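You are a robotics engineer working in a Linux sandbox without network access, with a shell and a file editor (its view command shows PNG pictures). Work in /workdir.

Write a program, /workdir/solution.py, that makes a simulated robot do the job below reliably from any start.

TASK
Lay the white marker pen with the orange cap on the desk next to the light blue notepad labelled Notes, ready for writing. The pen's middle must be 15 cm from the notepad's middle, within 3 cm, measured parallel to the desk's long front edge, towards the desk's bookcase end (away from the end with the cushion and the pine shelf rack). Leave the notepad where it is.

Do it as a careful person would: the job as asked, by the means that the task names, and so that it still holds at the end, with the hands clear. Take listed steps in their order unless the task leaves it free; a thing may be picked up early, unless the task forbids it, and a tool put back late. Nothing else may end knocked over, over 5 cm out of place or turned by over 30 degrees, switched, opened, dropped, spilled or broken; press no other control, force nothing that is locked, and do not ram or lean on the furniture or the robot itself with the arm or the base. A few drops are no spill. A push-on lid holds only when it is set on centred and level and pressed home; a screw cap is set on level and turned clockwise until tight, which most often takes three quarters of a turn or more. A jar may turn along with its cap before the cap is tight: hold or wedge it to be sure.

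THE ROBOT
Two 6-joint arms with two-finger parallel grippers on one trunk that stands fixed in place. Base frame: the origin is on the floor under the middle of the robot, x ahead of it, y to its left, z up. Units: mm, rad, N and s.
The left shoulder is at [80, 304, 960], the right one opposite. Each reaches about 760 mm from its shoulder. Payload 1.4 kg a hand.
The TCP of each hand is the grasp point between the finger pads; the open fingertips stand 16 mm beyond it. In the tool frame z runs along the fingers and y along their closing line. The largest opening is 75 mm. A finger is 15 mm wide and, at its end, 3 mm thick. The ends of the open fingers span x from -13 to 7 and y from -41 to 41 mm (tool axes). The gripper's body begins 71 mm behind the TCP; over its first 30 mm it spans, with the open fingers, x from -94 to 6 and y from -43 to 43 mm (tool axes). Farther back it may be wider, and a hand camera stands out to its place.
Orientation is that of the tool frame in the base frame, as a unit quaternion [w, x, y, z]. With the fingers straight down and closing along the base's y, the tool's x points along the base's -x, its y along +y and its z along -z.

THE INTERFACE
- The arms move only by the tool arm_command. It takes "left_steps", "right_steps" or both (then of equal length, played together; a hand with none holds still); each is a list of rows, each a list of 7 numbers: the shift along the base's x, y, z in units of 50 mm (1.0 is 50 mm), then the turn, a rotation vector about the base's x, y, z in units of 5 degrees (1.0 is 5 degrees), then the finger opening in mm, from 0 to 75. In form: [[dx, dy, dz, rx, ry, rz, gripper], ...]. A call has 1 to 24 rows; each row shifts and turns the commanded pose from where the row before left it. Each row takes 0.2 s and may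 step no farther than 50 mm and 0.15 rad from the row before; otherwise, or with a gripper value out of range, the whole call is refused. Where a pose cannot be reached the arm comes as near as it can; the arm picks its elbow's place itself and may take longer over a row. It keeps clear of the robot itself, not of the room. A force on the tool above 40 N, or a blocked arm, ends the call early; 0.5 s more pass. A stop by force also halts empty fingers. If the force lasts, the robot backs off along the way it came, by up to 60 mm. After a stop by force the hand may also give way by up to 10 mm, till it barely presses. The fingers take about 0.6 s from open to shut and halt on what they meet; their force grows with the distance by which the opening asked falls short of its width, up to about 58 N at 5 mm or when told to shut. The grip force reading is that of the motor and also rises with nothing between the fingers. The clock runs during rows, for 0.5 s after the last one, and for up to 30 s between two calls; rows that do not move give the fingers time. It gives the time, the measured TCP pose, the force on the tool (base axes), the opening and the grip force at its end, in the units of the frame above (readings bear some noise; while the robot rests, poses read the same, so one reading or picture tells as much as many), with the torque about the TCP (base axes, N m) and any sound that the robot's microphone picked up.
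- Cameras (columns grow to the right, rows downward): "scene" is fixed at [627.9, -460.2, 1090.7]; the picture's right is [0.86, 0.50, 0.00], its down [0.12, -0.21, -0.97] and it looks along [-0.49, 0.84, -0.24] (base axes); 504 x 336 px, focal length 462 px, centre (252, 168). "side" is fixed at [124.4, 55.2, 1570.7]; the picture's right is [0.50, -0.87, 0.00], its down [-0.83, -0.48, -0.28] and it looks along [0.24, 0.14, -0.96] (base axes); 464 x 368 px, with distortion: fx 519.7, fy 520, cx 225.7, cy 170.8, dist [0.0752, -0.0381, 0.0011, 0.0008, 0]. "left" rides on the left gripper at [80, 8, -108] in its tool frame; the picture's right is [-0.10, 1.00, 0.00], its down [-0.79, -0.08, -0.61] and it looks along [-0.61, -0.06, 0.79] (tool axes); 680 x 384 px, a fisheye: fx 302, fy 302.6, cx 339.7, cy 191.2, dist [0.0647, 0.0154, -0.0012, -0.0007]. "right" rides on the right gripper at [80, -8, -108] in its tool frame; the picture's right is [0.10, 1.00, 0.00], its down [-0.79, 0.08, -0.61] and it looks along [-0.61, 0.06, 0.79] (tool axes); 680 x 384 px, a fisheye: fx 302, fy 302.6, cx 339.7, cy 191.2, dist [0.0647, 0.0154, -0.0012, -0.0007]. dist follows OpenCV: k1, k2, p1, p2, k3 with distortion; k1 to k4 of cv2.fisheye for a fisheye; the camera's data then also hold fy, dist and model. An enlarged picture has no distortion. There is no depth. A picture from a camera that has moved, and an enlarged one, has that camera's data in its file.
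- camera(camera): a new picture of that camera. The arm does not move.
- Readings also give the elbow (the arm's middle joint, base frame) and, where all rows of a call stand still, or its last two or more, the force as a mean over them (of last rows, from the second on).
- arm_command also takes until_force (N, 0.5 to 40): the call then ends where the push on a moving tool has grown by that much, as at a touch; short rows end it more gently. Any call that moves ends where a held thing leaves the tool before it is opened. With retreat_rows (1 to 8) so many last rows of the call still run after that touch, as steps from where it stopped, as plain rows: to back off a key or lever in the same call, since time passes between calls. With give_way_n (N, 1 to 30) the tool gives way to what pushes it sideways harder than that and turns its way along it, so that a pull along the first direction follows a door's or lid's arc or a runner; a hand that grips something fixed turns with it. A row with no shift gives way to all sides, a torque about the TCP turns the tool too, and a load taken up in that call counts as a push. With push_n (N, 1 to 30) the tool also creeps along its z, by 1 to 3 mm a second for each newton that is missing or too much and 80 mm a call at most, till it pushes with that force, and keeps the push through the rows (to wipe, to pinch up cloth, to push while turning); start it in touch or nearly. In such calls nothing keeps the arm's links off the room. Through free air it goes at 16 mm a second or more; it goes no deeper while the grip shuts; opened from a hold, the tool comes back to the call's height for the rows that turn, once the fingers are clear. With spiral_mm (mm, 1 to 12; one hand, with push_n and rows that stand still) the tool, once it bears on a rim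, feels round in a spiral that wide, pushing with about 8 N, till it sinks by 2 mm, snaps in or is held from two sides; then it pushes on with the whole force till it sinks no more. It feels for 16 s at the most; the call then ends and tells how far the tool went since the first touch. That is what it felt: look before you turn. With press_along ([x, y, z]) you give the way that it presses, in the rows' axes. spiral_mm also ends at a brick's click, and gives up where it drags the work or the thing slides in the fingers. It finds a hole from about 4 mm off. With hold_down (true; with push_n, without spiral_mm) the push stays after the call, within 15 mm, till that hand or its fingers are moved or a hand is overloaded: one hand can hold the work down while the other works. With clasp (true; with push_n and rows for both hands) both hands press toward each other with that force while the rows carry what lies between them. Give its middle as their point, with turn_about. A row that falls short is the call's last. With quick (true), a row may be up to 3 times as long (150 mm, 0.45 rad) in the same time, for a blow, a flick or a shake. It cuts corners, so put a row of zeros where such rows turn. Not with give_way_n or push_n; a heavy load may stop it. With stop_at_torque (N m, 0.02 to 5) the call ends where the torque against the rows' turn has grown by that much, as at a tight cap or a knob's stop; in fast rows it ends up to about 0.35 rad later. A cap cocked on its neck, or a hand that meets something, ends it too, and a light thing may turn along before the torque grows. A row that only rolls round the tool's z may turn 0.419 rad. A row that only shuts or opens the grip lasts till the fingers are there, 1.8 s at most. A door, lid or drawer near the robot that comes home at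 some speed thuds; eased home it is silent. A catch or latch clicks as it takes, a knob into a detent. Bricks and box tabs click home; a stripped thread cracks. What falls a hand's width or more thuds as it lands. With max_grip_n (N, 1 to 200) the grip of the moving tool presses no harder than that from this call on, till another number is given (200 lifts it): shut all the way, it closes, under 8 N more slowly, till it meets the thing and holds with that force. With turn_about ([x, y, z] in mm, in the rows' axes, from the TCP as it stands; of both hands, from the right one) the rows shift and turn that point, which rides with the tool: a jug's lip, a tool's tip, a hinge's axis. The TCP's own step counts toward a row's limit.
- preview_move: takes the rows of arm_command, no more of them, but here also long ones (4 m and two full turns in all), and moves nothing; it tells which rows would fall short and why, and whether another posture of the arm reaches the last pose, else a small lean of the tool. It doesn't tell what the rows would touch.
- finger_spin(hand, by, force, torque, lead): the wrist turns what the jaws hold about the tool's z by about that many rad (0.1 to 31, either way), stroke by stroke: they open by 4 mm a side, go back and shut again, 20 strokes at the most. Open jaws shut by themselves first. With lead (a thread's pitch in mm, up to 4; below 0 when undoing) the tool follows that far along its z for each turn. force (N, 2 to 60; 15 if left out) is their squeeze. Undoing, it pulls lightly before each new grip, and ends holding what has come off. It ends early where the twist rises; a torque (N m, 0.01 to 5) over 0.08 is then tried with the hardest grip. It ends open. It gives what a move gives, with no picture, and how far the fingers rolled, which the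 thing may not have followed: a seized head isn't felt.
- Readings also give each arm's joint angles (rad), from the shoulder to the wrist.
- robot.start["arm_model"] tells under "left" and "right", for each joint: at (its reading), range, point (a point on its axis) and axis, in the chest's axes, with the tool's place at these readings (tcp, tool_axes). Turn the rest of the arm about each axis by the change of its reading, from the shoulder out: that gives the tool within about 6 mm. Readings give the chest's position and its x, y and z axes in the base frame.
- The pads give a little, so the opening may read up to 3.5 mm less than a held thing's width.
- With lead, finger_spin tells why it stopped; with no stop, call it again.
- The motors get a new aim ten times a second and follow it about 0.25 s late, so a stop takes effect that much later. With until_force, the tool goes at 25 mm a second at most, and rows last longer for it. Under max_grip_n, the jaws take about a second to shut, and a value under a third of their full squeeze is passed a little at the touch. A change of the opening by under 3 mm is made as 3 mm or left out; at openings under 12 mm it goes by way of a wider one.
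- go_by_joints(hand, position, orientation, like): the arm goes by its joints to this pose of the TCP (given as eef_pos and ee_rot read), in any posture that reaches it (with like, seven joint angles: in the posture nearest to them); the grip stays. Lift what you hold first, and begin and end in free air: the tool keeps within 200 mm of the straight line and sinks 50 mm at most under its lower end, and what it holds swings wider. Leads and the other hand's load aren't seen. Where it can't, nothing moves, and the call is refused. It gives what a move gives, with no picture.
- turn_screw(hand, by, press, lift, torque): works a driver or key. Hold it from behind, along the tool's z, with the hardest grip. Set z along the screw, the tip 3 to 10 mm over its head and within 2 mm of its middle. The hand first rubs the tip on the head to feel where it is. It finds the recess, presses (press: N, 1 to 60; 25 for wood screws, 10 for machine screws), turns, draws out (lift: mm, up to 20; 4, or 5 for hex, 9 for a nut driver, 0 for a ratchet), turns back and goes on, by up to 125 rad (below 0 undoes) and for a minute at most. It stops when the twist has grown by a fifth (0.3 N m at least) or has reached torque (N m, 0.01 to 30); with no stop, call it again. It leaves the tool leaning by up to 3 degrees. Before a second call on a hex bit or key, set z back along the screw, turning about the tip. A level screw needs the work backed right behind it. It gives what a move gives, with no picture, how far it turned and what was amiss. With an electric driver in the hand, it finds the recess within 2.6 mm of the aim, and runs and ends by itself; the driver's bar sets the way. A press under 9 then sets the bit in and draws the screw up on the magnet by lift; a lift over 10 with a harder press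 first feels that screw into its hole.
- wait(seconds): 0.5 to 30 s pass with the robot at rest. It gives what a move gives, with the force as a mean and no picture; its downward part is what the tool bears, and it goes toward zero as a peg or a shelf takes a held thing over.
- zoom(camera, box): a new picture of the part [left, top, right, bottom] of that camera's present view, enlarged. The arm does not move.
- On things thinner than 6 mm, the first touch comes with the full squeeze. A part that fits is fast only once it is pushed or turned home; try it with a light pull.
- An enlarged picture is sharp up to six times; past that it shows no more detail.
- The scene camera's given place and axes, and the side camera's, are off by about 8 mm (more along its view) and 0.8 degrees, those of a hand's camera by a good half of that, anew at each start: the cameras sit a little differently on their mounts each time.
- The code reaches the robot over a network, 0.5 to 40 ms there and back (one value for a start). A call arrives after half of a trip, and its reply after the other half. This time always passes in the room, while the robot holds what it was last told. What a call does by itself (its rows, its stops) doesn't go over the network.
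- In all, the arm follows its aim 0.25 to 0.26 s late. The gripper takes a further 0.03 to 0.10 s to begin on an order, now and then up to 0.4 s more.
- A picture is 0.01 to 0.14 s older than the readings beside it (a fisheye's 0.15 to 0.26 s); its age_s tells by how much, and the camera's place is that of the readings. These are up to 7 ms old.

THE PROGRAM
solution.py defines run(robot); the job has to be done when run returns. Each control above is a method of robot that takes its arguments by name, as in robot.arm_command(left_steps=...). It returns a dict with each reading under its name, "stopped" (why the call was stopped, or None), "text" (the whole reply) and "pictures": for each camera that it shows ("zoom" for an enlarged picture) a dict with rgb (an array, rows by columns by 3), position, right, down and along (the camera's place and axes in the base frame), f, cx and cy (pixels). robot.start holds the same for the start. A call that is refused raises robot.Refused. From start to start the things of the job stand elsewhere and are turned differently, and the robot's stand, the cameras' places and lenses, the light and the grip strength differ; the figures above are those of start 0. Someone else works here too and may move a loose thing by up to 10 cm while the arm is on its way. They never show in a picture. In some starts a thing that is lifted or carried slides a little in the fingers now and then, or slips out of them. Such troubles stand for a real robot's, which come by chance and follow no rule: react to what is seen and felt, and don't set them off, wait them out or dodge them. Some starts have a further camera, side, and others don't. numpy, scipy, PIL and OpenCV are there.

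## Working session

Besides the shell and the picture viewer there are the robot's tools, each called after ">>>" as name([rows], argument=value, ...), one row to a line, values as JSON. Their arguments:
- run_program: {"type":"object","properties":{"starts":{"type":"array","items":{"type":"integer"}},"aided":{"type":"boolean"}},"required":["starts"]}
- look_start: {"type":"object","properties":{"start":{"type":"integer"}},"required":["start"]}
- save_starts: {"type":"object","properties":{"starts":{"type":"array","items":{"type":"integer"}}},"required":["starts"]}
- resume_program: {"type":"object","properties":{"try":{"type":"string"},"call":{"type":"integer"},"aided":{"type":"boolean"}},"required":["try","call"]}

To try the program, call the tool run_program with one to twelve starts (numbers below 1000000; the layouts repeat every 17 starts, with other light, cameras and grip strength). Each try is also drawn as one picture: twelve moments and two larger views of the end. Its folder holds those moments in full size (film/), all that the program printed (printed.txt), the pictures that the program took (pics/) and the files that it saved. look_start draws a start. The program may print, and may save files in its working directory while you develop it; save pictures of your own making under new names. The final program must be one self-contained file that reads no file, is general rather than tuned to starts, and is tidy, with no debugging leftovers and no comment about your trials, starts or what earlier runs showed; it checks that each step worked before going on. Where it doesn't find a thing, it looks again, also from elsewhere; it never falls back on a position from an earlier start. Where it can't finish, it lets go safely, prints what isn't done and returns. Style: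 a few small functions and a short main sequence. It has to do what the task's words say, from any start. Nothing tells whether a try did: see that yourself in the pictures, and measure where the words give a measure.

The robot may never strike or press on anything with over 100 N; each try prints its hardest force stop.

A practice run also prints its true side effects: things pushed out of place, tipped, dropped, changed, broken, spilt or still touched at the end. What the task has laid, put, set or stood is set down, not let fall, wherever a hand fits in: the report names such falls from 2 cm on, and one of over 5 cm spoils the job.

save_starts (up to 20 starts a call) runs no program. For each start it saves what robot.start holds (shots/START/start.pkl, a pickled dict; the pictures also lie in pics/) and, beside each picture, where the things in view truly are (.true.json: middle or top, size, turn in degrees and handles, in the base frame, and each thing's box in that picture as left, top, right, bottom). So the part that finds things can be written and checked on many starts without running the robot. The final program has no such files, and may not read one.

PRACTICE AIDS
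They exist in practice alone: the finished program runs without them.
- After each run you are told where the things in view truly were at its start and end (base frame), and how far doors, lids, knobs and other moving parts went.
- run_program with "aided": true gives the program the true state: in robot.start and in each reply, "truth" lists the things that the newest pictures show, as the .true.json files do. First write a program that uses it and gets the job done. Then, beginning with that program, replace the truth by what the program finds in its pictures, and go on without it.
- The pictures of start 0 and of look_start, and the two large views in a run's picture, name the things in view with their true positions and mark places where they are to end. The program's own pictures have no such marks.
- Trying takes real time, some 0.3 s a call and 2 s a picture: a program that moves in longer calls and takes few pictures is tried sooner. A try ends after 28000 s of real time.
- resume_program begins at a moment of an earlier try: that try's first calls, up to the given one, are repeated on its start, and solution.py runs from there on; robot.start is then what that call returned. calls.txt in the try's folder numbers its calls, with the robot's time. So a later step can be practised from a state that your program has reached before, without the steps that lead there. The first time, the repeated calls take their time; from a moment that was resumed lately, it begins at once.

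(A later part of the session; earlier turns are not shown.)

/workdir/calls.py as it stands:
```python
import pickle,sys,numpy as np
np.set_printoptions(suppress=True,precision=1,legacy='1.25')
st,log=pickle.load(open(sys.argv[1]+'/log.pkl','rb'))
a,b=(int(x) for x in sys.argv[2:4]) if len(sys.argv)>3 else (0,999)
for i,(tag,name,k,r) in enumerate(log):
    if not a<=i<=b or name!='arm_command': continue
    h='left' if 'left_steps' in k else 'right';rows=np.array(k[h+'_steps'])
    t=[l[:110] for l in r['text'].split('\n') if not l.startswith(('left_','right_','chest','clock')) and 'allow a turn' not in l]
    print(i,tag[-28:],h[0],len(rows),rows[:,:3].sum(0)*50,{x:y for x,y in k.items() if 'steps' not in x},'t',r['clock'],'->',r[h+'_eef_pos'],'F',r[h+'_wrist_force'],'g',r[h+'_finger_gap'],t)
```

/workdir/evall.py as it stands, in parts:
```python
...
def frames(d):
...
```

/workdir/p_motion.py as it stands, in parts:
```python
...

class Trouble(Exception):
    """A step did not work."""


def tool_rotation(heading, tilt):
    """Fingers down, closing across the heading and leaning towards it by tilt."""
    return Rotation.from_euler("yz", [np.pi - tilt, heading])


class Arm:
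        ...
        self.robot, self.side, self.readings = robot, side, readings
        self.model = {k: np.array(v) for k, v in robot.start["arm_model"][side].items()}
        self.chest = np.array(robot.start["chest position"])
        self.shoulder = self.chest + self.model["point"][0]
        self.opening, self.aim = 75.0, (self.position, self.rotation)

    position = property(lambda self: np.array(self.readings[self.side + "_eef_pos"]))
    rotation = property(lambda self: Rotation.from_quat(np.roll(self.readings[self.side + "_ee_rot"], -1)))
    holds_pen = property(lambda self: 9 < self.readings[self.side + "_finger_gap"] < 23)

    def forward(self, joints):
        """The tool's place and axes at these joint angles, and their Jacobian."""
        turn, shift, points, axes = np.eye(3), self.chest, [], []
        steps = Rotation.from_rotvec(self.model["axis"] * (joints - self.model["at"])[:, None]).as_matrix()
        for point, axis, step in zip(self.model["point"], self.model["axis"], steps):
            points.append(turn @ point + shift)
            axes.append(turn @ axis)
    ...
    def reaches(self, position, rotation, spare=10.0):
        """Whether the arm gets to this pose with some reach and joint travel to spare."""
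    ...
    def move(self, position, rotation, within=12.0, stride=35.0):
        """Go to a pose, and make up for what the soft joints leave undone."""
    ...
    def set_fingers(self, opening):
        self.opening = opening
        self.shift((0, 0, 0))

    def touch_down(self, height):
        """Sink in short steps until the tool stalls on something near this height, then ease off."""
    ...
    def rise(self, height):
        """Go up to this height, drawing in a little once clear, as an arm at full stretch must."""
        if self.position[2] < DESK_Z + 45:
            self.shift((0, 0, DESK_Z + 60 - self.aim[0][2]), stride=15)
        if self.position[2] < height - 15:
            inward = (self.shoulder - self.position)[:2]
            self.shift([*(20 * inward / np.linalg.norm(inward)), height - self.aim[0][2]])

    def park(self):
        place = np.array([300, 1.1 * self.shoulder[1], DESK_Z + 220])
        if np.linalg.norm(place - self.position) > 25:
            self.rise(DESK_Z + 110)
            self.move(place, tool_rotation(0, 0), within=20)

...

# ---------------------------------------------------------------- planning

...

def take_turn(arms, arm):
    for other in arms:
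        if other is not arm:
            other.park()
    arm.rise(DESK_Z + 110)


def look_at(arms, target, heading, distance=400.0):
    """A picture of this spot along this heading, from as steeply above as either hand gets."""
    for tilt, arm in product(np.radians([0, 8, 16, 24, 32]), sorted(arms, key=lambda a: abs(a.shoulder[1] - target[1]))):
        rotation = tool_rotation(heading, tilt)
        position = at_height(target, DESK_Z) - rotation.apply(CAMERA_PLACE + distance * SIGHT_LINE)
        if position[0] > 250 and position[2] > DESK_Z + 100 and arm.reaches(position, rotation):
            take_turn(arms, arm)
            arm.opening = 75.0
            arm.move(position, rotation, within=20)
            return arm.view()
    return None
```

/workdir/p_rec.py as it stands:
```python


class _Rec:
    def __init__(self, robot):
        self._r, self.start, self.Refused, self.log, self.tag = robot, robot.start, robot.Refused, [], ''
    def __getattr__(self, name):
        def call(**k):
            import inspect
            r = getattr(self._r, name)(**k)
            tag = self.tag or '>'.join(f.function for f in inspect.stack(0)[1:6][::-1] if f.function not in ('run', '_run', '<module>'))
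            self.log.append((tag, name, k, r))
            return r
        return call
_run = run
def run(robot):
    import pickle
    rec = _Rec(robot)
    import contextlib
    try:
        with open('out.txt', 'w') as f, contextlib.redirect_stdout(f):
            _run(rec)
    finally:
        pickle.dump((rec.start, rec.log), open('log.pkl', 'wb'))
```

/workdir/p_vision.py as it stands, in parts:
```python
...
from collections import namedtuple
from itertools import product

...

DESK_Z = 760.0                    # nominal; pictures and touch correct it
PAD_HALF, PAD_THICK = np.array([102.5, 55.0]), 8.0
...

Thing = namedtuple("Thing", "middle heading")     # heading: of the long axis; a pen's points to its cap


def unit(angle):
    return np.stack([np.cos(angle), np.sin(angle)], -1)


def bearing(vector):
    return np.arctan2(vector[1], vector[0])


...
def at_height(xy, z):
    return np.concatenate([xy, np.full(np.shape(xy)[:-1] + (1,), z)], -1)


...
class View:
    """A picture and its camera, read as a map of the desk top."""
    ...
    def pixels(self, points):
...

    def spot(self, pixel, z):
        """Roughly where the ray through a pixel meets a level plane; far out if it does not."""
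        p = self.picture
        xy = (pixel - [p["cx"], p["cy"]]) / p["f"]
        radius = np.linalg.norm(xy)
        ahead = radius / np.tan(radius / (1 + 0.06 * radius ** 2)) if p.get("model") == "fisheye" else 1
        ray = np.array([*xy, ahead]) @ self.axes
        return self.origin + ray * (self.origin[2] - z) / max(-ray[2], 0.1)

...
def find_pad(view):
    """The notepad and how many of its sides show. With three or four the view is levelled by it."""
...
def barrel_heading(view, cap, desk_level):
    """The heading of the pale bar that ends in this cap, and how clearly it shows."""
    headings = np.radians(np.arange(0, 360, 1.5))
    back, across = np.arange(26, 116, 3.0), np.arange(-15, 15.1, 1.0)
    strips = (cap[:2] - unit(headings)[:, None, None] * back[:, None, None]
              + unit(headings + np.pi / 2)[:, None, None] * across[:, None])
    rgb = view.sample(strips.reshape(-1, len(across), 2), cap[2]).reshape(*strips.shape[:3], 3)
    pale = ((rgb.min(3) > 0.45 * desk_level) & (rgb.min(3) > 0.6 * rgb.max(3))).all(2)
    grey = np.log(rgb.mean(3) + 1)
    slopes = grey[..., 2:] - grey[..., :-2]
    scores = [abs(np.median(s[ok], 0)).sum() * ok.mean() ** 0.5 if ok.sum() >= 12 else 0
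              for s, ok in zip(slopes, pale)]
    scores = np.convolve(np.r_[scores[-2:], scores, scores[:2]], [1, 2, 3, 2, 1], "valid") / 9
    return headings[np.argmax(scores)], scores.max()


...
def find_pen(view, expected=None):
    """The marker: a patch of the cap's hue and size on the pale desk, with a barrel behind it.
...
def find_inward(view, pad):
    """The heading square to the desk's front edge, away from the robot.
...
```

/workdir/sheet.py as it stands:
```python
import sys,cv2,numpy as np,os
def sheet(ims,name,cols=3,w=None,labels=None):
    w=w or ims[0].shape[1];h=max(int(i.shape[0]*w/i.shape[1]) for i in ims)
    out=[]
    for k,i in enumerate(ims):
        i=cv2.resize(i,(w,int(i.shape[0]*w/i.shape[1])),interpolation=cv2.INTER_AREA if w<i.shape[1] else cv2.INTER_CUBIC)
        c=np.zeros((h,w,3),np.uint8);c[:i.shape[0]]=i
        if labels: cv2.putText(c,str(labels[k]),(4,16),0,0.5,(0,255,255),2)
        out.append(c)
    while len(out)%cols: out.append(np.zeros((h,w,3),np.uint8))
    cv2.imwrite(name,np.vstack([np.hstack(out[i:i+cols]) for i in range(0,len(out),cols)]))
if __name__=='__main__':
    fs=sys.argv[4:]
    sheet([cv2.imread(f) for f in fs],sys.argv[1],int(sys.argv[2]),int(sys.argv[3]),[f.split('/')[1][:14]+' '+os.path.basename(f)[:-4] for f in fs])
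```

```bash
cd /workdir && cat > p_const.py <<'E'
E
python - <<'E'
s=open('p_vision.py').read()
a=s.index('DESK_Z = 760.0');b=s.index('Thing = namedtuple')
s=s[:a]+'''# Lengths are in mm, angles in rad, places in the base frame.
SPACING = 150.0                           # from the pad's middle to the pen's
DESK_Z = 760.0                            # nominal; pictures and touch correct it
PAD_HALF, PAD_THICK = np.array([102.5, 55.0]), 8.0
PEN_THICK, BARREL_THICK = 16.0, 14.0
CAP_LENGTH, CAP_OFFSET = 40.0, 50.0       # the offset is from the pen's middle to the cap's
CAP_HUE = 0.34                            # 0 is red, 1 is yellow

CELL = 1.5                                # mm per pixel of the plan view
GRID = np.stack(np.meshgrid(np.arange(120, 1000, CELL), np.arange(-550, 550, CELL)), -1)
HAND_OUTLINE = np.array([[215, 115], [470, 115], [610, 280], [600, 384], [80, 384], [70, 280]])     # pixels
CAMERA_PLACE, SIGHT_LINE = np.array([80.0, 0, -108]), np.array([-0.545, 0, 0.839])                  # tool frame
HOLD_POINT = np.array([0, 0, 10.0])       # where the pen's axis passes between the fingertips, tool frame

GRIP_FORCE, PICK_OPENING = 30.0, 48.0
HOVER, LOW, CARRY = 100.0, 38.0, 26.0     # the hand's lift for a first look, for a last look, and with the pen

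'''+s[b:]
s=s.replace('''Thing = namedtuple("Thing", "middle heading")     # heading: of the long axis; a pen's points to its cap
''','''Thing = namedtuple("Thing", "middle heading")         # a pen heads to its cap, the pad away from the desk's front
Grasp = namedtuple("Grasp", "arm turn tilt back")     # the hand's heading, lean and hold, relative to the pen


class Trouble(Exception):
    """A step did not work."""
''')
s=s.replace('from itertools import product','from itertools import chain, product')
s=s.replace('''    def spot(self, pixel, z):''','''    def covers(self, point):
        pixel = self.pixels(point)
        return np.all((pixel > 30) & (pixel < np.array(self.picture["rgb"].shape[1::-1]) - 30))

    def spot(self, pixel, z):''')
s=s.replace('''def bearing(vector):''','''def left_of(heading):
    return unit(heading + np.pi / 2)


def bearing(vector):''')
s=s.replace("unit(headings + np.pi / 2)[:, None, None]","left_of(headings)[:, None, None]")
open('p_vision.py','w').write(s)

m=open('p_motion.py').read()
m=m.replace('''class Trouble(Exception):
    """A step did not work."""


''','')
m=m[:m.index('# ---------------------------------------------------------------- planning')]
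m=m.replace('''    holds_pen = property''','''    hold_point = property(lambda self: self.position + self.rotation.apply(HOLD_POINT))
    holds_pen = property''')
m=m.replace('''    holds_pen = property(lambda self: 9 < self.readings[self.side + "_finger_gap"] < 23)''','''    holds_pen = property(lambda self: self.opening == 0 and 9 < self.readings[self.side + "_finger_gap"] < 23)''')
m=m.replace('''    def park(self):''','''    def let_go(self):
        """Set down whatever the fingers hold, open them and rise."""
        if self.holds_pen:
            self.touch_down(DESK_Z + 10)
        if self.opening == 0:
            self.set_fingers(PICK_OPENING)
        self.rise(DESK_Z + 110)

    def park(self):''')
m=m.rstrip()+'''


def take_turn(arms, arm):
    """Clear the way for this arm."""
    for other in arms:
        if other is not arm:
            other.park()
    arm.rise(DESK_Z + 110)


def look_at(arms, target, heading):
    """A picture of this spot along this heading, from as steeply above as either hand gets; else None."""
    nearest_first = sorted(arms, key=lambda arm: abs(arm.shoulder[1] - target[1]))
    for tilt, arm in product(np.radians([0, 8, 16, 24, 32]), nearest_first):
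        rotation = tool_rotation(heading, tilt)
        position = at_height(target, DESK_Z) - rotation.apply(CAMERA_PLACE + 400 * SIGHT_LINE)
        if position[0] > 250 and arm.reaches(position, rotation):
            take_turn(arms, arm)
            arm.opening = 75.0
            arm.move(position, rotation, within=20)
            return arm.view()
    return None
'''
open('p_motion.py','w').write(m)
E
cat > p_main.py <<'E'


# ---------------------------------------------------------------- finding

def search_views(robot, arms):
    """Pictures from every camera as it stands, then from a sweep of the hands over the room ahead."""
    for name in sorted(robot.start["pictures"], reverse=True):
        yield View(robot.camera(camera=name)["pictures"][name])
    for reach, degrees in product((600, 720), (-15, 10, -35, 35)):
        view = look_at(arms, reach * unit(np.radians(degrees)), np.radians(degrees) / 2)
        if view:
            yield view


def rough_pads(robot, arms):
    for view in search_views(robot, arms):
        pad, _ = find_pad(view)
        if pad:
            inward = find_inward(view, pad)
            yield Thing(pad.middle, bearing(pad.middle) if inward is None else inward)


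def survey(robot, arms, last_pad):
    """The pad, headed square to the desk's front edge, and the pen if the same picture shows it."""
    for pad in chain([last_pad] if last_pad else [], rough_pads(robot, arms)):
        measured = None
        for aside in (85, 135, 35):
            view = look_at(arms, pad.middle + aside * left_of(pad.heading), pad.heading)
            seen, sides = find_pad(view) if view else (None, 0)
            inward = find_inward(view, seen or pad) if view else None
            pad = Thing((seen or pad).middle, pad.heading if inward is None else inward)
            if sides >= 3 and inward is not None:
                measured, pen = pad, find_pen(view)
                if pen:
                    return measured, pen
        if measured:
            return measured, None
    raise Trouble("the notepad and the desk's front edge were not found")


def search_pen(robot, arms, inward):
    """The pen as seen from close by, wherever any camera spots it."""
    for view in search_views(robot, arms):
        rough = find_pen(view)
        if rough:
            closer = look_at(arms, rough.middle, inward)
            return closer and find_pen(closer, rough) or rough
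    raise Trouble("the pen was not found")


# ---------------------------------------------------------------- handling

def hand_pose(grasp, pen, lift=0.0):
    """The TCP pose that holds the pen this far above its place. High up, it draws back to see all of the pen."""
    heading = pen.heading + grasp.turn
    rotation = tool_rotation(heading, grasp.tilt)
    back = grasp.back + max(0, lift - LOW) * (0.25 + np.tan(grasp.tilt))
    hold = at_height(pen.middle - back * unit(heading), DESK_Z + BARREL_THICK / 2 + lift)
    return hold - rotation.apply(HOLD_POINT), rotation


def plan_carry(arms, pen, goal):
    """The most upright, most central grasp that takes the pen to the goal, or else nearest to it."""
    def serves(grasp, place, spare):
        return all(grasp.arm.reaches(*hand_pose(grasp, place, lift), spare) for lift in (0, LOW, HOVER))

    options = product(arms, np.radians([0, 180, -20, 20, 160, 200]), np.radians(np.arange(0, 51, 5)), (0, 20, 35, 48))
    grasps = sorted((Grasp(*o) for o in options),
                    key=lambda g: 50 * g.tilt + 50 * g.tilt ** 3 + 0.5 * g.back + 90 * abs(np.sin(g.turn)))
    for spare in (10, -10):
        picks = []
        for grasp in grasps:
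            if serves(grasp, pen, spare):
                picks.append(grasp)
                if serves(grasp, lined_up(grasp, goal), spare):
                    return grasp, 1.0
        for share, grasp in product((0.8, 0.6, 0.4), picks):
            if serves(grasp, lined_up(grasp, between(pen, goal, share)), spare):
                return grasp, share
    raise Trouble("the pen or its place is out of reach")
E
cat p_motion.py | tail -60 | head -5
```

```text
    def touch_down(self, height):
        """Sink in short steps until the tool stalls on something near this height, then ease off."""
        self.shift((0, 0, min(0, height + 4 - self.aim[0][2])), stride=8)
        stalls = 0
```

```bash
cd /workdir && python - <<'E'
s=open('p_main.py').read()
s=s[:s.index('# ---------------------------------------------------------------- handling')]+'''# ---------------------------------------------------------------- handling

def hand_pose(grasp, pen, lift=0.0):
    """The TCP pose that holds the pen this far above its place. High up, it draws back to see all of the pen."""
    heading = pen.heading + grasp.turn
    hold = pen.middle - grasp.back * np.sign(np.cos(grasp.turn)) * unit(pen.heading)
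    hold = hold - max(0, lift - LOW) * (0.25 + np.tan(grasp.tilt)) * unit(heading)
    rotation = tool_rotation(heading, grasp.tilt)
    return at_height(hold, DESK_Z + BARREL_THICK / 2 + lift) - rotation.apply(HOLD_POINT), rotation


def plan_carry(arms, pen, goal):
    """The most upright, most central grasp that takes the pen to the goal, and the share of the way it gets."""
    def serves(grasp, place):
        return all(grasp.arm.reaches(*hand_pose(grasp, place, lift)) for lift in (0, LOW, HOVER))

    options = product(arms, np.radians([0, -20, 20, 180, 160, 200]), np.radians(np.arange(0, 51, 5)), (0, 20, 35, 48, 56))
    grasps = sorted((Grasp(*option) for option in options),
                    key=lambda g: 50 * (g.tilt + g.tilt ** 3) + 0.5 * g.back + 8 * max(0, g.back - 48) + 90 * abs(np.sin(g.turn)))
    picks = []
    for grasp in grasps:
        if serves(grasp, pen):
            picks.append(grasp)
            if serves(grasp._replace(turn=0), goal):
                return grasp, 1.0
    for share, grasp in product((0.8, 0.6, 0.4), picks):
        if serves(grasp._replace(turn=0), part_way(pen, goal, share)):
            return grasp, share
    raise Trouble("the pen or its place is out of reach")


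def part_way(pen, goal, share):
    return Thing(pen.middle + share * (goal.middle - pen.middle), goal.heading)
'''
open('p_main.py','w').write(s)
E
cat p_vision.py p_motion.py p_main.py > /tmp/lib.py && cat > /tmp/reach.py <<'E'
import sys,pickle,time;sys.path.insert(0,'/tmp')
from lib import *
from multiprocessing import Pool
class R: start=pickle.load(open('/workdir/shots/7/start.pkl','rb'))
arms=[Arm(R,s,dict(R.start)) for s in('left','right')]
goal=Thing(np.array([609.,-84]),np.pi/4)
def f(a):
    t=time.process_time()
    try: g,s=plan_carry(arms,Thing(np.array(a,float),np.pi/4),goal);o=f'{g.arm.side[0]}{np.degrees(g.turn):+.0f}/{np.degrees(g.tilt):.0f}/{g.back}/{s}'
    except Trouble: o='---'
    return f'{o}({time.process_time()-t:.0f})'.ljust(21)
xs=range(640,790,20);ys=range(-80,121,40)
with Pool(8) as p: r=p.map(f,[(x,y) for x in xs for y in ys])
print('    ',*[str(y).ljust(21) for y in ys])
for i,x in enumerate(xs): print(x,*r[i*len(ys):(i+1)*len(ys)])
E
nproc; OMP_NUM_THREADS=1 python /tmp/reach.py
```

```text
2
     -80                   -40                   0                     40                    80                    120                  
640 r+0/25/48/1.0(1)      r+0/40/0/1.0(1)       r+0/35/35/1.0(1)      r+0/40/35/1.0(2)      r+0/40/48/1.0(2)      r+0/45/48/1.0(2)     
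660 r+0/30/48/1.0(1)      r+0/40/20/1.0(1)      r+0/40/35/1.0(2)      r+0/40/48/1.0(2)      r+0/45/48/1.0(2)      r+0/50/48/1.0(3)     
680 r+0/35/48/1.0(2)      r+0/40/35/1.0(2)      r+0/45/35/1.0(2)      r+0/45/48/1.0(2)      r+0/50/48/1.0(3)      ---(4)               
700 r+0/40/48/1.0(2)      r+0/50/20/1.0(2)      r+0/50/35/1.0(2)      r+0/50/48/1.0(3)      ---(4)                ---(4)               
720 r+0/50/35/1.0(2)      r+0/50/48/1.0(3)      r-20/50/48/1.0(3)     r-20/50/56/1.0(4)     ---(4)                ---(4)               
740 r-20/50/35/1.0(3)     r-20/50/48/1.0(3)     ---(4)                ---(4)                ---(4)                ---(4)               
760 r-20/50/56/1.0(4)     ---(4)                ---(4)                ---(4)                ---(4)                ---(4)               
780 ---(4)                ---(4)                ---(4)                ---(4)                ---(4)                ---(4)               
```

```bash
cd /workdir && python calls.py runs/006_start7 8 46 | sed "s/{'max_grip_n': 30.0}//" | cut -c1-150; python calls.py runs/006_start4 8 40 | sed "s/{'max_grip_n': 30.0}//" | cut -c1-150
```

```text
9 move>shift r 9 [123.2 251.4 -66.7]  t 13.9 -> [639.4, -46.7, 880.1] F [-14.2, -4.8, -0.2] g 50.1 []
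12 move>shift r 2 [ 10.6  10.6 -62. ]  t 15.9 -> [650.2, -36.3, 814.9] F [-10.3, -3.4, 0.2] g 50.1 []
15 touch_down>shift r 5 [  0.   0. -34.]  t 18.5 -> [655.6, -33.5, 788.5] F [-0.4, -0.2, 1.5] g 50.1 []
16 touch_down>shift r 1 [ 0.  0. -5.]  t 19.2 -> [655.6, -33.4, 783.4] F [-4.5, -1.7, 2.4] g 50.1 []
17 touch_down>shift r 1 [ 0.  0. -5.]  t 20.0 -> [655.2, -33.9, 778.6] F [-6.1, -2.6, 3.1] g 50.1 []
18 touch_down>shift r 1 [ 0.  0. -5.]  t 20.7 -> [654.7, -33.4, 773.0] F [-2.1, -1.8, 1.6] g 50.1 []
19 touch_down>shift r 1 [ 0.  0. -5.]  t 21.4 -> [655.6, -33.4, 771.8] F [-8.2, -3.7, 2.6] g 50.1 []
20 touch_down>shift r 1 [ 0.  0. -5.]  t 22.2 -> [658.3, -32.6, 773.6] F [-0.9, -1.2, 2.6] g 50.1 []
21 touch_down>shift r 1 [ 0.  0. -5.]  t 22.9 -> [659.0, -31.5, 771.2] F [-14.5, -6.5, 6.3] g 50.1 []
22 touch_down>shift r 1 [ 0.  0. -5.]  t 23.7 -> [661.1, -30.7, 771.4] F [-5.2, -2.3, 5.2] g 50.1 []
23 touch_down>shift r 1 [ 0.   0.  24.3]  t 24.5 -> [661.5, -31.2, 771.9] F [-5.7, -2.2, 1.0] g 50.1 []
26 set_fingers>shift r 1 [0. 0. 0.]  t 27.9 -> [656.0, -29.9, 772.7] F [15.0, 4.3, 0.4] g 13.4 []
27 move>shift r 4 [ 2.7  3.8 35.3]  t 29.3 -> [650.4, -33.6, 785.5] F [6.6, 2.9, -3.7] g 13.4 []
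28 move>shift r 2 [ 5.6  3.7 17.2]  t 30.2 -> [659.6, -29.4, 812.8] F [-7.3, -3.2, 0.0] g 13.4 []
29 move>shift r 2 [ -3.6  -0.5 -10.1]  t 31.2 -> [655.5, -30.0, 798.8] F [-9.3, -4.2, -0.7] g 13.4 []
30 move>shift r 6 [-78.8 -87.   -7.1]  t 33.0 -> [576.5, -114.9, 792.3] F [8.7, 1.7, -3.3] g 13.2 []
31 move>shift r 1 [ 2.7  1.2 10.4]  t 33.7 -> [579.6, -113.1, 803.9] F [2.9, 1.1, -2.3] g 13.2 []
34 touch_down>shift r 5 [  0.    0.  -36.4]  t 36.3 -> [584.5, -111.7, 782.6] F [-0.6, 0.2, 2.6] g 13.2 []
35 touch_down>shift r 1 [ 0.  0. -5.]  t 37.1 -> [583.3, -112.0, 778.2] F [0.4, 0.0, 1.8] g 13.2 []
36 touch_down>shift r 1 [ 0.  0. -5.]  t 37.8 -> [585.6, -111.2, 776.8] F [-1.9, 0.4, 2.5] g 13.2 []
37 touch_down>shift r 1 [ 0.  0. -5.]  t 38.6 -> [587.6, -110.5, 774.5] F [-3.5, -1.1, 4.1] g 13.2 []
38 touch_down>shift r 1 [ 0.  0. -5.]  t 39.3 -> [588.8, -108.7, 773.2] F [-0.7, -0.3, 4.1] g 13.2 []
39 touch_down>shift r 1 [ 0.  0. -5.]  t 40.0 -> [590.6, -108.2, 769.8] F [-7.4, -2.2, 4.4] g 13.2 []
40 touch_down>shift r 1 [ 0.  0. -5.]  t 40.8 -> [592.0, -107.4, 769.4] F [-5.9, -2.2, 6.7] g 13.2 []
41 touch_down>shift r 1 [ 0.   0.  18.7]  t 41.5 -> [590.2, -107.8, 770.7] F [6.2, 1.9, -2.2] g 13.2 []
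42 set_fingers>shift r 1 [0. 0. 0.]  t 42.5 -> [590.6, -110.0, 770.6] F [5.1, 0.8, -1.8] g 40.3 []
43 rise>shift r 4 [ 0.   0.  54.6]  t 43.8 -> [577.0, -113.7, 809.9] F [0.8, 0.4, -3.1] g 40.3 []
44 rise>shift r 2 [-18.8  -6.8  50. ]  t 44.7 -> [564.9, -119.2, 868.8] F [4.3, 1.7, -1.8] g 40.3 []
45 overview r 6 [ -28.6 -166.5   70.7]  t 46.6 -> [533.6, -284.4, 942.9] F [-12.6, 0.9, -3.4] g 75.0 []
9 move>shift r 13 [-111.1  408.1  -65.6]  t 13.0 -> [409.0, 111.1, 878.3] F [0.3, -0.4, 1.5] g 51.0 []
12 move>shift r 2 [ 10.6  10.6 -62. ]  t 14.9 -> [417.7, 122.8, 816.8] F [-3.6, -3.2, 0.8] g 51.0 []
15 touch_down>shift r 5 [  0.   0. -34.]  t 17.5 -> [420.8, 126.3, 787.8] F [-0.7, -0.3, 2.4] g 51.0 []
16 touch_down>shift r 1 [ 0.  0. -5.]  t 18.2 -> [420.8, 126.3, 786.1] F [-3.0, -2.7, 3.7] g 51.0 []
17 touch_down>shift r 1 [ 0.  0. -5.]  t 18.9 -> [420.7, 126.4, 785.8] F [-1.2, -1.2, 5.6] g 51.0 []
18 touch_down>shift r 1 [ 0.   0.  12.6]  t 19.7 -> [420.7, 126.4, 786.9] F [-0.8, 0.1, 0.4] g 50.9 []
21 set_fingers>shift r 1 [0. 0. 0.]  t 22.8 -> [420.4, 126.4, 786.6] F [-1.1, 1.2, 0.8] g 13.4 []
22 move>shift r 4 [ 1.5  3.5 34.8]  t 24.1 -> [417.6, 123.2, 804.2] F [-0.7, 0.0, -2.3] g 13.3 []
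23 move>shift r 2 [ 2.8  3.2 12.4]  t 25.1 -> [420.9, 127.1, 816.8] F [1.4, 0.9, -1.6] g 13.3 []
24 move>shift r 20 [ 218.4 -321.8  -12.4]  t 29.7 -> [642.1, -189.8, 822.8] F [-13.6, -1.1, 0.1] g 13.2 []
27 touch_down>shift r 4 [  0.   0. -26.]  t 32.0 -> [643.5, -190.6, 800.6] F [-0.2, 0.7, 2.4] g 13.2 []
28 touch_down>shift r 1 [ 0.  0. -5.]  t 32.8 -> [644.0, -190.5, 796.1] F [-0.3, 0.4, 0.8] g 13.2 []
29 touch_down>shift r 1 [ 0.  0. -5.]  t 33.5 -> [642.4, -190.6, 788.5] F [-6.6, -0.6, 1.8] g 13.2 []
30 touch_down>shift r 1 [ 0.  0. -5.]  t 34.2 -> [643.8, -190.8, 785.6] F [-4.3, -0.4, 2.5] g 13.2 []
31 touch_down>shift r 1 [ 0.  0. -5.]  t 34.9 -> [645.8, -190.7, 783.7] F [6.9, 1.1, 2.9] g 13.2 []
32 touch_down>shift r 1 [ 0.  0. -5.]  t 35.6 -> [646.1, -190.6, 783.4] F [0.9, 1.0, 3.8] g 13.2 []
33 touch_down>shift r 1 [ 0.  0. -5.]  t 36.3 -> [648.0, -190.4, 783.1] F [0.6, 0.2, 4.9] g 13.2 []
34 touch_down>shift r 1 [ 0.   0.  18.5]  t 37.0 -> [647.3, -190.3, 784.1] F [-3.1, 0.8, -0.5] g 13.2 []
35 set_fingers>shift r 1 [0. 0. 0.]  t 38.0 -> [644.7, -190.5, 783.2] F [3.3, 0.4, -0.5] g 40.2 []
36 rise>shift r 3 [ 0.   0.  40.9]  t 39.1 -> [637.5, -191.6, 807.8] F [0.5, 0.2, -2.3] g 40.2 []
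37 rise>shift r 2 [-19.7  -3.7  50. ]  t 40.0 -> [624.3, -193.5, 866.4] F [13.0, 1.4, 0.1] g 40.2 []
38 overview r 7 [ -67.  -210.3   41.8]  t 42.0 -> [556.0, -402.1, 914.0] F [0.3, 0.1, -1.2] g 75.0 []
```

```bash
cd /workdir && wc -l p_vision.py p_motion.py p_main.py p_rec.py && grep -h "^def \|^class \|    def " p_vision.py p_motion.py p_main.py | sed 's/(.*//' | sort | uniq -d; grep -c ATTEMPTS p_vision.py; grep -c "Refused" p_motion.py; python -c "import solution; print('imports')"
```

```text
  272 p_vision.py
  139 p_motion.py
  184 p_main.py
   37 p_rec.py
  632 total
    def __init__
    def misfit
1
1
imports
```

>>> run_program(starts=[8,2,9,12], aided=true)

```text
start 8: the program ran to its end; ended at 106 s after 99 calls; force stops 0; side effects: none; picture: runs/008_start8/film.png
truly, at the start (base frame, mm): marker middle [335.0, 276.0, 768.0], turned -45.0 degrees; white desk wing top [778.0, 71.0, 760.0], turned -45.0 degrees; blunt pencil middle [380.0, 377.0, 764.0], turned 46.0 degrees; blunt pencil middle [394.0, 391.0, 764.0], turned 46.0 degrees; blunt pencil middle [408.0, 405.0, 764.0], turned 46.0 degrees; adder clear key middle [512.0, 463.0, 795.0], slid to -0.0 (shut 0.0, open 3.0); adder zero key middle [533.0, 442.0, 795.0], slid to -0.0 (shut 0.0, open 3.0); adder one key middle [533.0, 484.0, 801.0], slid to -0.0 (shut 0.0, open 3.0); adder equals key middle [554.0, 421.0, 795.0], slid to -0.0 (shut 0.0, open 3.0); adder two key middle [554.0, 463.0, 801.0], slid to -0.0 (shut 0.0, open 3.0); adder four key middle [554.0, 505.0, 807.0], slid to -0.0 (shut 0.0, open 3.0); adder three key middle [576.0, 442.0, 801.0], slid to -0.0 (shut 0.0, open 3.0); adder plus key middle [576.0, 399.0, 795.0], slid to -0.0 (shut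 0.0, open 3.0); adder five key middle [576.0, 484.0, 807.0], slid to -0.0 (shut 0.0, open 3.0); shavings drawer middle [486.0, 613.0, 784.0], slid to 0.0 (shut 0.0, open 56.0); pencil sharpener middle [502.0, 630.0, 822.0], turned -45.0 degrees
truly, at the end (base frame, mm): marker middle [561.0, 140.0, 768.0], turned -45.0 degrees; white desk wing top [778.0, 71.0, 760.0], turned -45.0 degrees; blunt pencil middle [380.0, 377.0, 764.0], turned 46.0 degrees; blunt pencil middle [394.0, 391.0, 764.0], turned 46.0 degrees; blunt pencil middle [408.0, 405.0, 764.0], turned 46.0 degrees; adder clear key middle [512.0, 463.0, 795.0], slid to -0.0 (shut 0.0, open 3.0); adder zero key middle [533.0, 442.0, 795.0], slid to -0.0 (shut 0.0, open 3.0); adder equals key middle [554.0, 421.0, 795.0], slid to -0.0 (shut 0.0, open 3.0); adder one key middle [533.0, 484.0, 801.0], slid to -0.0 (shut 0.0, open 3.0); adder two key middle [554.0, 463.0, 801.0], slid to -0.0 (shut 0.0, open 3.0); adder plus key middle [576.0, 399.0, 795.0], slid to -0.0 (shut 0.0, open 3.0); adder three key middle [576.0, 442.0, 801.0], slid to -0.0 (shut 0.0, open 3.0); adder four key middle [554.0, 505.0, 807.0], slid to -0.0 (shut 0.0, open 3.0); adder minus key middle [597.0, 421.0, 801.0], slid to -0.0 (shut 0.0, open 3.0); adder five key middle [576.0, 484.0, 807.0], slid to -0.0 (shut 0.0, open 3.0); adder six key middle [597.0, 463.0, 807.0], slid to -0.0 (shut 0.0, open 3.0)
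truly, parts that move: adder clear key slides from 0 (shut) to 3 (open) mm: -0 at the start, -0 to -0 on the way, -0 at the end; adder zero key slides from 0 (shut) to 3 (open) mm: -0 at the start, -0 to -0 on the way, -0 at the end; adder one key slides from 0 (shut) to 3 (open) mm: -0 at the start, -0 to -0 on the way, -0 at the end; adder equals key slides from 0 (shut) to 3 (open) mm: -0 at the start, -0 to -0 on the way, -0 at the end; adder two key slides from 0 (shut) to 3 (open) mm: -0 at the start, -0 to -0 on the way, -0 at the end; adder four key slides from 0 (shut) to 3 (open) mm: -0 at the start, -0 to -0 on the way, -0 at the end; adder three key slides from 0 (shut) to 3 (open) mm: -0 at the start, -0 to -0 on the way, -0 at the end; adder plus key slides from 0 (shut) to 3 (open) mm: -0 at the start, -0 to -0 on the way, -0 at the end

start 2: the program ran to its end; ended at 60 s after 59 calls; force stops 0; side effects: none; picture: runs/008_start2/film.png
truly, at the start (base frame, mm): marker middle [555.0, 37.0, 768.0], turned -45.0 degrees; white desk wing top [742.0, 35.0, 760.0], turned -45.0 degrees; blunt pencil middle [344.0, 342.0, 764.0], turned 46.0 degrees; blunt pencil middle [359.0, 356.0, 764.0], turned 46.0 degrees; blunt pencil middle [373.0, 370.0, 764.0], turned 45.0 degrees; desk stamp drawer middle [477.0, 146.0, 650.0], slid to 0.0 (shut 0.0, open 360.0); letter scale switch middle [592.0, 285.0, 793.0], slid to 0.0 (shut 0.0, open 14.0); adder plus key middle [541.0, 364.0, 795.0], slid to -0.0 (shut 0.0, open 3.0); jotter middle [660.0, -231.0, 764.0], turned -45.0 degrees; adder equals key middle [519.0, 385.0, 795.0], slid to -0.0 (shut 0.0, open 3.0); adder zero key middle [498.0, 406.0, 795.0], slid to -0.0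 (shut 0.0, open 3.0); adder clear key middle [477.0, 427.0, 795.0], slid to -0.0 (shut 0.0, open 3.0); adder minus key middle [562.0, 385.0, 801.0], slid to -0.0 (shut 0.0, open 3.0); tare key middle [678.0, 204.0, 789.0], slid to -0.0 (shut 0.0, open 3.0); adder three key middle [541.0, 406.0, 801.0], slid to -0.0 (shut 0.0, open 3.0); adder two key middle [519.0, 427.0, 801.0], slid to -0.0 (shut 0.0, open 3.0)
truly, at the end (base frame, mm): marker middle [559.0, -124.0, 768.0], turned -46.0 degrees; white desk wing top [742.0, 35.0, 760.0], turned -45.0 degrees; blunt pencil middle [344.0, 342.0, 764.0], turned 46.0 degrees; blunt pencil middle [359.0, 356.0, 764.0], turned 46.0 degrees; blunt pencil middle [373.0, 370.0, 764.0], turned 45.0 degrees; adder clear key middle [477.0, 427.0, 795.0], slid to -0.0 (shut 0.0, open 3.0); adder zero key middle [498.0, 406.0, 795.0], slid to -0.0 (shut 0.0, open 3.0); adder one key middle [498.0, 449.0, 801.0], slid to -0.0 (shut 0.0, open 3.0); adder equals key middle [519.0, 385.0, 795.0], slid to -0.0 (shut 0.0, open 3.0); adder two key middle [519.0, 427.0, 801.0], slid to -0.0 (shut 0.0, open 3.0); adder plus key middle [541.0, 364.0, 795.0], slid to -0.0 (shut 0.0, open 3.0); adder three key middle [541.0, 406.0, 801.0], slid to -0.0 (shut 0.0, open 3.0); adder four key middle [519.0, 470.0, 807.0], slid to -0.0 (shut 0.0, open 3.0); adder five key middle [541.0, 449.0, 807.0], slid to -0.0 (shut 0.0, open 3.0); adder minus key middle [562.0, 385.0, 801.0], slid to -0.0 (shut 0.0, open 3.0); adder six key middle [562.0, 427.0, 807.0], slid to -0.0 (shut 0.0, open 3.0)
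truly, parts that move: desk stamp drawer slides from 0 (shut) to 360 (open) mm: 0 at the start, 0 to 0 on the way, 0 at the end; letter scale switch slides from 0 (shut) to 14 (open) mm: 0 at the start, 0 to 0 on the way, 0 at the end; adder plus key slides from 0 (shut) to 3 (open) mm: -0 at the start, -0 to -0 on the way, -0 at the end; adder equals key slides from 0 (shut) to 3 (open) mm: -0 at the start, -0 to -0 on the way, -0 at the end; adder zero key slides from 0 (shut) to 3 (open) mm: -0 at the start, -0 to -0 on the way, -0 at the end; adder clear key slides from 0 (shut) to 3 (open) mm: -0 at the start, -0 to -0 on the way, -0 at the end; adder minus key slides from 0 (shut) to 3 (open) mm: -0 at the start, -0 to -0 on the way, -0 at the end; tare key slides from 0 (shut) to 3 (open) mm: -0 at the start, -0 to -0 on the way, -0 at the end

start 9: the program ran to its end; ended at 43 s after 39 calls; force stops 0; side effects: none; picture: runs/008_start9/film.png
truly, at the start (base frame, mm): marker middle [308.0, 167.0, 768.0], turned -45.0 degrees; white desk wing top [742.0, 35.0, 760.0], turned -45.0 degrees; blunt pencil middle [344.0, 342.0, 764.0], turned 46.0 degrees; blunt pencil middle [359.0, 356.0, 764.0], turned 46.0 degrees; blunt pencil middle [373.0, 370.0, 764.0], turned 45.0 degrees; jotter middle [517.0, 28.0, 764.0], turned -45.0 degrees; adder clear key middle [477.0, 427.0, 795.0], slid to -0.0 (shut 0.0, open 3.0); adder zero key middle [498.0, 406.0, 795.0], slid to -0.0 (shut 0.0, open 3.0); adder equals key middle [519.0, 385.0, 795.0], slid to -0.0 (shut 0.0, open 3.0); adder one key middle [498.0, 449.0, 801.0], slid to -0.0 (shut 0.0, open 3.0); adder two key middle [519.0, 427.0, 801.0], slid to -0.0 (shut 0.0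, open 3.0); adder plus key middle [541.0, 364.0, 795.0], slid to -0.0 (shut 0.0, open 3.0); desk stamp drawer middle [477.0, 146.0, 650.0], slid to 0.0 (shut 0.0, open 360.0); adder three key middle [541.0, 406.0, 801.0], slid to -0.0 (shut 0.0, open 3.0); adder four key middle [519.0, 470.0, 807.0], slid to -0.0 (shut 0.0, open 3.0); adder minus key middle [562.0, 385.0, 801.0], slid to -0.0 (shut 0.0, open 3.0)
truly, at the end (base frame, mm): marker middle [425.0, 125.0, 768.0], turned -48.0 degrees; white desk wing top [742.0, 35.0, 760.0], turned -45.0 degrees; blunt pencil middle [344.0, 342.0, 764.0], turned 46.0 degrees; blunt pencil middle [359.0, 356.0, 764.0], turned 46.0 degrees; blunt pencil middle [373.0, 370.0, 764.0], turned 45.0 degrees; adder clear key middle [477.0, 427.0, 795.0], slid to -0.0 (shut 0.0, open 3.0); adder zero key middle [498.0, 406.0, 795.0], slid to -0.0 (shut 0.0, open 3.0); adder equals key middle [519.0, 385.0, 795.0], slid to -0.0 (shut 0.0, open 3.0); adder one key middle [498.0, 449.0, 801.0], slid to -0.0 (shut 0.0, open 3.0); adder two key middle [519.0, 427.0, 801.0], slid to -0.0 (shut 0.0, open 3.0); adder plus key middle [541.0, 364.0, 795.0], slid to -0.0 (shut 0.0, open 3.0); adder three key middle [541.0, 406.0, 801.0], slid to -0.0 (shut 0.0, open 3.0); adder four key middle [519.0, 470.0, 807.0], slid to -0.0 (shut 0.0, open 3.0); adder five key middle [541.0, 449.0, 807.0], slid to -0.0 (shut 0.0, open 3.0); adder minus key middle [562.0, 385.0, 801.0], slid to -0.0 (shut 0.0, open 3.0); adder six key middle [562.0, 427.0, 807.0], slid to -0.0 (shut 0.0, open 3.0)
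truly, parts that move: adder clear key slides from 0 (shut) to 3 (open) mm: -0 at the start, -0 to -0 on the way, -0 at the end; adder zero key slides from 0 (shut) to 3 (open) mm: -0 at the start, -0 to -0 on the way, -0 at the end; adder equals key slides from 0 (shut) to 3 (open) mm: -0 at the start, -0 to -0 on the way, -0 at the end; adder one key slides from 0 (shut) to 3 (open) mm: -0 at the start, -0 to -0 on the way, -0 at the end; adder two key slides from 0 (shut) to 3 (open) mm: -0 at the start, -0 to -0 on the way, -0 at the end; adder plus key slides from 0 (shut) to 3 (open) mm: -0 at the start, -0 to -0 on the way, -0 at the end; desk stamp drawer slides from 0 (shut) to 360 (open) mm: 0 at the start, 0 to 0 on the way, 0 at the end; adder three key slides from 0 (shut) to 3 (open) mm: -0 at the start, -0 to -0 on the way, -0 at the end

start 12: the program ran to its end; ended at 38 s after 38 calls; force stops 0; side effects: none; picture: runs/008_start12/film.png
truly, at the start (base frame, mm): marker middle [540.0, -3.0, 768.0], turned -45.0 degrees; white desk wing top [742.0, 35.0, 760.0], turned -45.0 degrees; blunt pencil middle [344.0, 342.0, 764.0], turned 46.0 degrees; blunt pencil middle [359.0, 356.0, 764.0], turned 46.0 degrees; jotter middle [617.0, -138.0, 764.0], turned -45.0 degrees; blunt pencil middle [373.0, 370.0, 764.0], turned 45.0 degrees; desk stamp drawer middle [477.0, 146.0, 650.0], slid to 0.0 (shut 0.0, open 360.0); letter scale switch middle [592.0, 285.0, 793.0], slid to 0.0 (shut 0.0, open 14.0); adder plus key middle [541.0, 364.0, 795.0], slid to -0.0 (shut 0.0, open 3.0); adder equals key middle [519.0, 385.0, 795.0], slid to -0.0 (shut 0.0, open 3.0); adder zero key middle [498.0, 406.0, 795.0], slid to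 -0.0 (shut 0.0, open 3.0); adder clear key middle [477.0, 427.0, 795.0], slid to -0.0 (shut 0.0, open 3.0)
truly, at the end (base frame, mm): marker middle [514.0, -27.0, 768.0], turned -44.0 degrees; white desk wing top [742.0, 35.0, 760.0], turned -45.0 degrees; blunt pencil middle [344.0, 342.0, 764.0], turned 46.0 degrees; blunt pencil middle [359.0, 356.0, 764.0], turned 46.0 degrees; blunt pencil middle [373.0, 370.0, 764.0], turned 45.0 degrees; adder clear key middle [477.0, 427.0, 795.0], slid to -0.0 (shut 0.0, open 3.0); adder zero key middle [498.0, 406.0, 795.0], slid to -0.0 (shut 0.0, open 3.0); adder equals key middle [519.0, 385.0, 795.0], slid to -0.0 (shut 0.0, open 3.0); adder one key middle [498.0, 449.0, 801.0], slid to -0.0 (shut 0.0, open 3.0); adder two key middle [519.0, 427.0, 801.0], slid to -0.0 (shut 0.0, open 3.0); adder plus key middle [541.0, 364.0, 795.0], slid to -0.0 (shut 0.0, open 3.0); adder three key middle [541.0, 406.0, 801.0], slid to -0.0 (shut 0.0, open 3.0); adder four key middle [519.0, 470.0, 807.0], slid to -0.0 (shut 0.0, open 3.0); adder five key middle [541.0, 449.0, 807.0], slid to -0.0 (shut 0.0, open 3.0); adder minus key middle [562.0, 385.0, 801.0], slid to -0.0 (shut 0.0, open 3.0); adder six key middle [562.0, 427.0, 807.0], slid to -0.0 (shut 0.0, open 3.0)
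truly, parts that move: desk stamp drawer slides from 0 (shut) to 360 (open) mm: 0 at the start, 0 to 0 on the way, 0 at the end; letter scale switch slides from 0 (shut) to 14 (open) mm: 0 at the start, 0 to 0 on the way, 0 at the end; adder plus key slides from 0 (shut) to 3 (open) mm: -0 at the start, -0 to -0 on the way, -0 at the end; adder equals key slides from 0 (shut) to 3 (open) mm: -0 at the start, -0 to -0 on the way, -0 at the end; adder zero key slides from 0 (shut) to 3 (open) mm: -0 at the start, -0 to -0 on the way, -0 at the end; adder clear key slides from 0 (shut) to 3 (open) mm: -0 at the start, -0 to -0 on the way, -0 at the end; adder one key slides from 0 (shut) to 3 (open) mm: -0 at the start, -0 to -0 on the way, -0 at the end; adder two key slides from 0 (shut) to 3 (open) mm: -0 at the start, -0 to -0 on the way, -0 at the end
```

```bash
cd /workdir && for s in 8 2 9 12; do echo "== $s"; cat runs/008_start$s/out.txt; done
```

```text
== 8
1 find_pad (664,13,46) 4
5 find_pad (679,43,45) 3
5 survey (679,43,45) (342,299,48) m[335.0, 276.0, 768.0]45.0 j[663.0, 26.0, 764.0]45.0
5 plan_carry [left 0 20 0] 1.00
9 sight (342,278,45) m[335.0, 276.0, 768.0]45.0
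9 plan_carry [left 0 20 0] 1.00
12 sight (338,277,45) m[335.0, 276.0, 768.0]45.0
19 sight (348,286,45) m[335.0, 276.0, 768.0]45.0
21 pick_up [left 0 20 -3] 0.90
24 find_pad (655,20,45) 2
38 find_pad (674,45,45) 3
38 survey (674,45,45) (582,161,46) m[572.0, 141.0, 768.0]45.0 j[663.0, 26.0, 764.0]45.0
38 plan_carry [left 0 25 0] 1.00
42 sight (579,139,45) m[572.0, 141.0, 768.0]45.0 j[663.0, 26.0, 764.0]45.0
42 plan_carry [left 0 25 0] 1.00
45 sight (601,76,42) m[596.0, 75.0, 768.0]46.0 j[663.0, 26.0, 764.0]45.0
Looking again: the pen was no longer in its place.
50 find_pad (673,46,45) 3
50 survey (673,46,45) (605,95,46) m[596.0, 75.0, 768.0]46.0 j[663.0, 26.0, 764.0]45.0
50 plan_carry [right 0 40 35] 1.00
53 sight (611,96,45) m[596.0, 75.0, 768.0]46.0 j[663.0, 26.0, 764.0]45.0
53 plan_carry [right 0 40 35] 1.00
57 sight (608,97,45) m[596.0, 75.0, 768.0]46.0 j[663.0, 26.0, 764.0]45.0
66 sight (604,94,45) m[596.0, 75.0, 768.0]46.0 j[663.0, 26.0, 764.0]45.0
69 pick_up [right 0 40 33] 5.84
74 find_pad (705,45,45) 3
88 find_pad (682,40,44) 2
91 find_pad (673,41,45) 2
94 find_pad (669,41,46) 2
95 find_pad (663,13,46) 4
98 find_pad (675,46,45) 3
98 survey (675,46,45) (572,164,46) m[561.0, 140.0, 768.0]45.0 j[663.0, 26.0, 764.0]45.0
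The pen lies beside the notepad.
== 2
1 find_pad (658,-228,46) 1
5 find_pad (669,-228,44) 3
8 find_pad (678,-220,43) 2
11 find_pad (669,-228,44) 3
11 survey (669,-228,44) None m[555.0, 37.0, 768.0]45.0 j[660.0, -231.0, 764.0]45.0
15 search_pen (564,52,45) m[555.0, 37.0, 768.0]45.0
15 plan_carry [right 0 35 0] 1.00
18 sight (561,53,45) m[555.0, 37.0, 768.0]45.0 j[660.0, -231.0, 764.0]45.0
18 plan_carry [right 0 35 0] 1.00
21 sight (615,19,36) m[606.0, 1.0, 768.0]44.0 j[660.0, -231.0, 764.0]45.0
Looking again: the pen was no longer in its place.
25 find_pad (669,-226,44) 3
25 survey (669,-226,44) (622,14,45) m[606.0, 1.0, 768.0]44.0 j[660.0, -231.0, 764.0]45.0
25 plan_carry [right 0 40 0] 1.00
28 sight (615,18,45) m[606.0, 1.0, 768.0]44.0 j[660.0, -231.0, 764.0]45.0
28 plan_carry [right 0 40 0] 1.00
31 sight (610,10,45) m[606.0, 1.0, 768.0]44.0 j[660.0, -231.0, 764.0]45.0
39 sight (608,7,45) m[606.0, 1.0, 768.0]44.0 j[660.0, -231.0, 764.0]45.0
41 pick_up [right 0 40 -8] 8.14
45 find_pad (687,-227,44) 3
58 find_pad (668,-229,44) 3
58 survey (668,-229,44) (568,-119,44) m[559.0, -124.0, 768.0]44.0 j[660.0, -231.0, 764.0]45.0
The pen lies beside the notepad.
== 9
1 find_pad (529,8,46) 3
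5 find_pad (524,26,41) 3
5 survey (524,26,41) (321,185,42) m[308.0, 167.0, 768.0]45.0 j[517.0, 28.0, 764.0]45.0
5 plan_carry [left 0 0 0] 1.00
9 sight (320,159,51) m[308.0, 167.0, 768.0]45.0 j[517.0, 28.0, 764.0]45.0
9 plan_carry [left 0 0 0] 1.00
12 sight (315,159,51) m[308.0, 167.0, 768.0]45.0 j[517.0, 28.0, 764.0]45.0
20 sight (319,159,56) m[308.0, 167.0, 768.0]45.0 j[517.0, 28.0, 764.0]45.0
22 pick_up [left 0 0 -3] -0.30
25 find_pad (514,20,43) 2
38 find_pad (522,26,41) 3
38 survey (522,26,41) (435,132,39) m[425.0, 125.0, 768.0]42.0 j[517.0, 28.0, 764.0]45.0
The pen lies beside the notepad.
== 12
1 find_pad None 0
2 find_pad (612,-138,45) 2
6 find_pad (623,-138,43) 4
6 survey (623,-138,44) (548,-2,44) m[540.0, -3.0, 768.0]45.0 j[617.0, -138.0, 764.0]45.0
6 plan_carry [right 0 25 0] 1.00
9 sight (552,21,44) m[540.0, -3.0, 768.0]45.0 j[617.0, -138.0, 764.0]45.0
9 plan_carry [right 0 30 0] 1.00
12 sight (541,18,44) m[540.0, -3.0, 768.0]45.0 j[617.0, -138.0, 764.0]45.0
19 sight (545,20,45) m[540.0, -3.0, 768.0]45.0 j[617.0, -138.0, 764.0]45.0
21 pick_up [right 0 30 -6] 13.34
25 find_pad (629,-122,40) 3
37 find_pad (623,-138,43) 4
37 survey (623,-138,44) (522,-25,45) m[514.0, -27.0, 768.0]46.0 j[617.0, -138.0, 764.0]45.0
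The pen lies beside the notepad.
```

```bash
cd /workdir && cat > showv.py <<'E'
from evall import *
from sheet import sheet
ims=[];lab=[]
for a in sys.argv[1:]:
    d,ids=a.split(':');ids=[int(x)-1 for x in ids.split(',')]
    for i,tag,c,v,T,rd in frames('runs/'+d):
        if i in ids: ims.append(np.ascontiguousarray(v.picture['rgb'][...,::-1]));lab.append(f'{d} {i+1} {c}')
sheet(ims,'view/a.png',3,660,lab)
E
python showv.py 008_start8:74,88,91,94,98 008_start2:5,8,11,58
```

```text
(no output)
```

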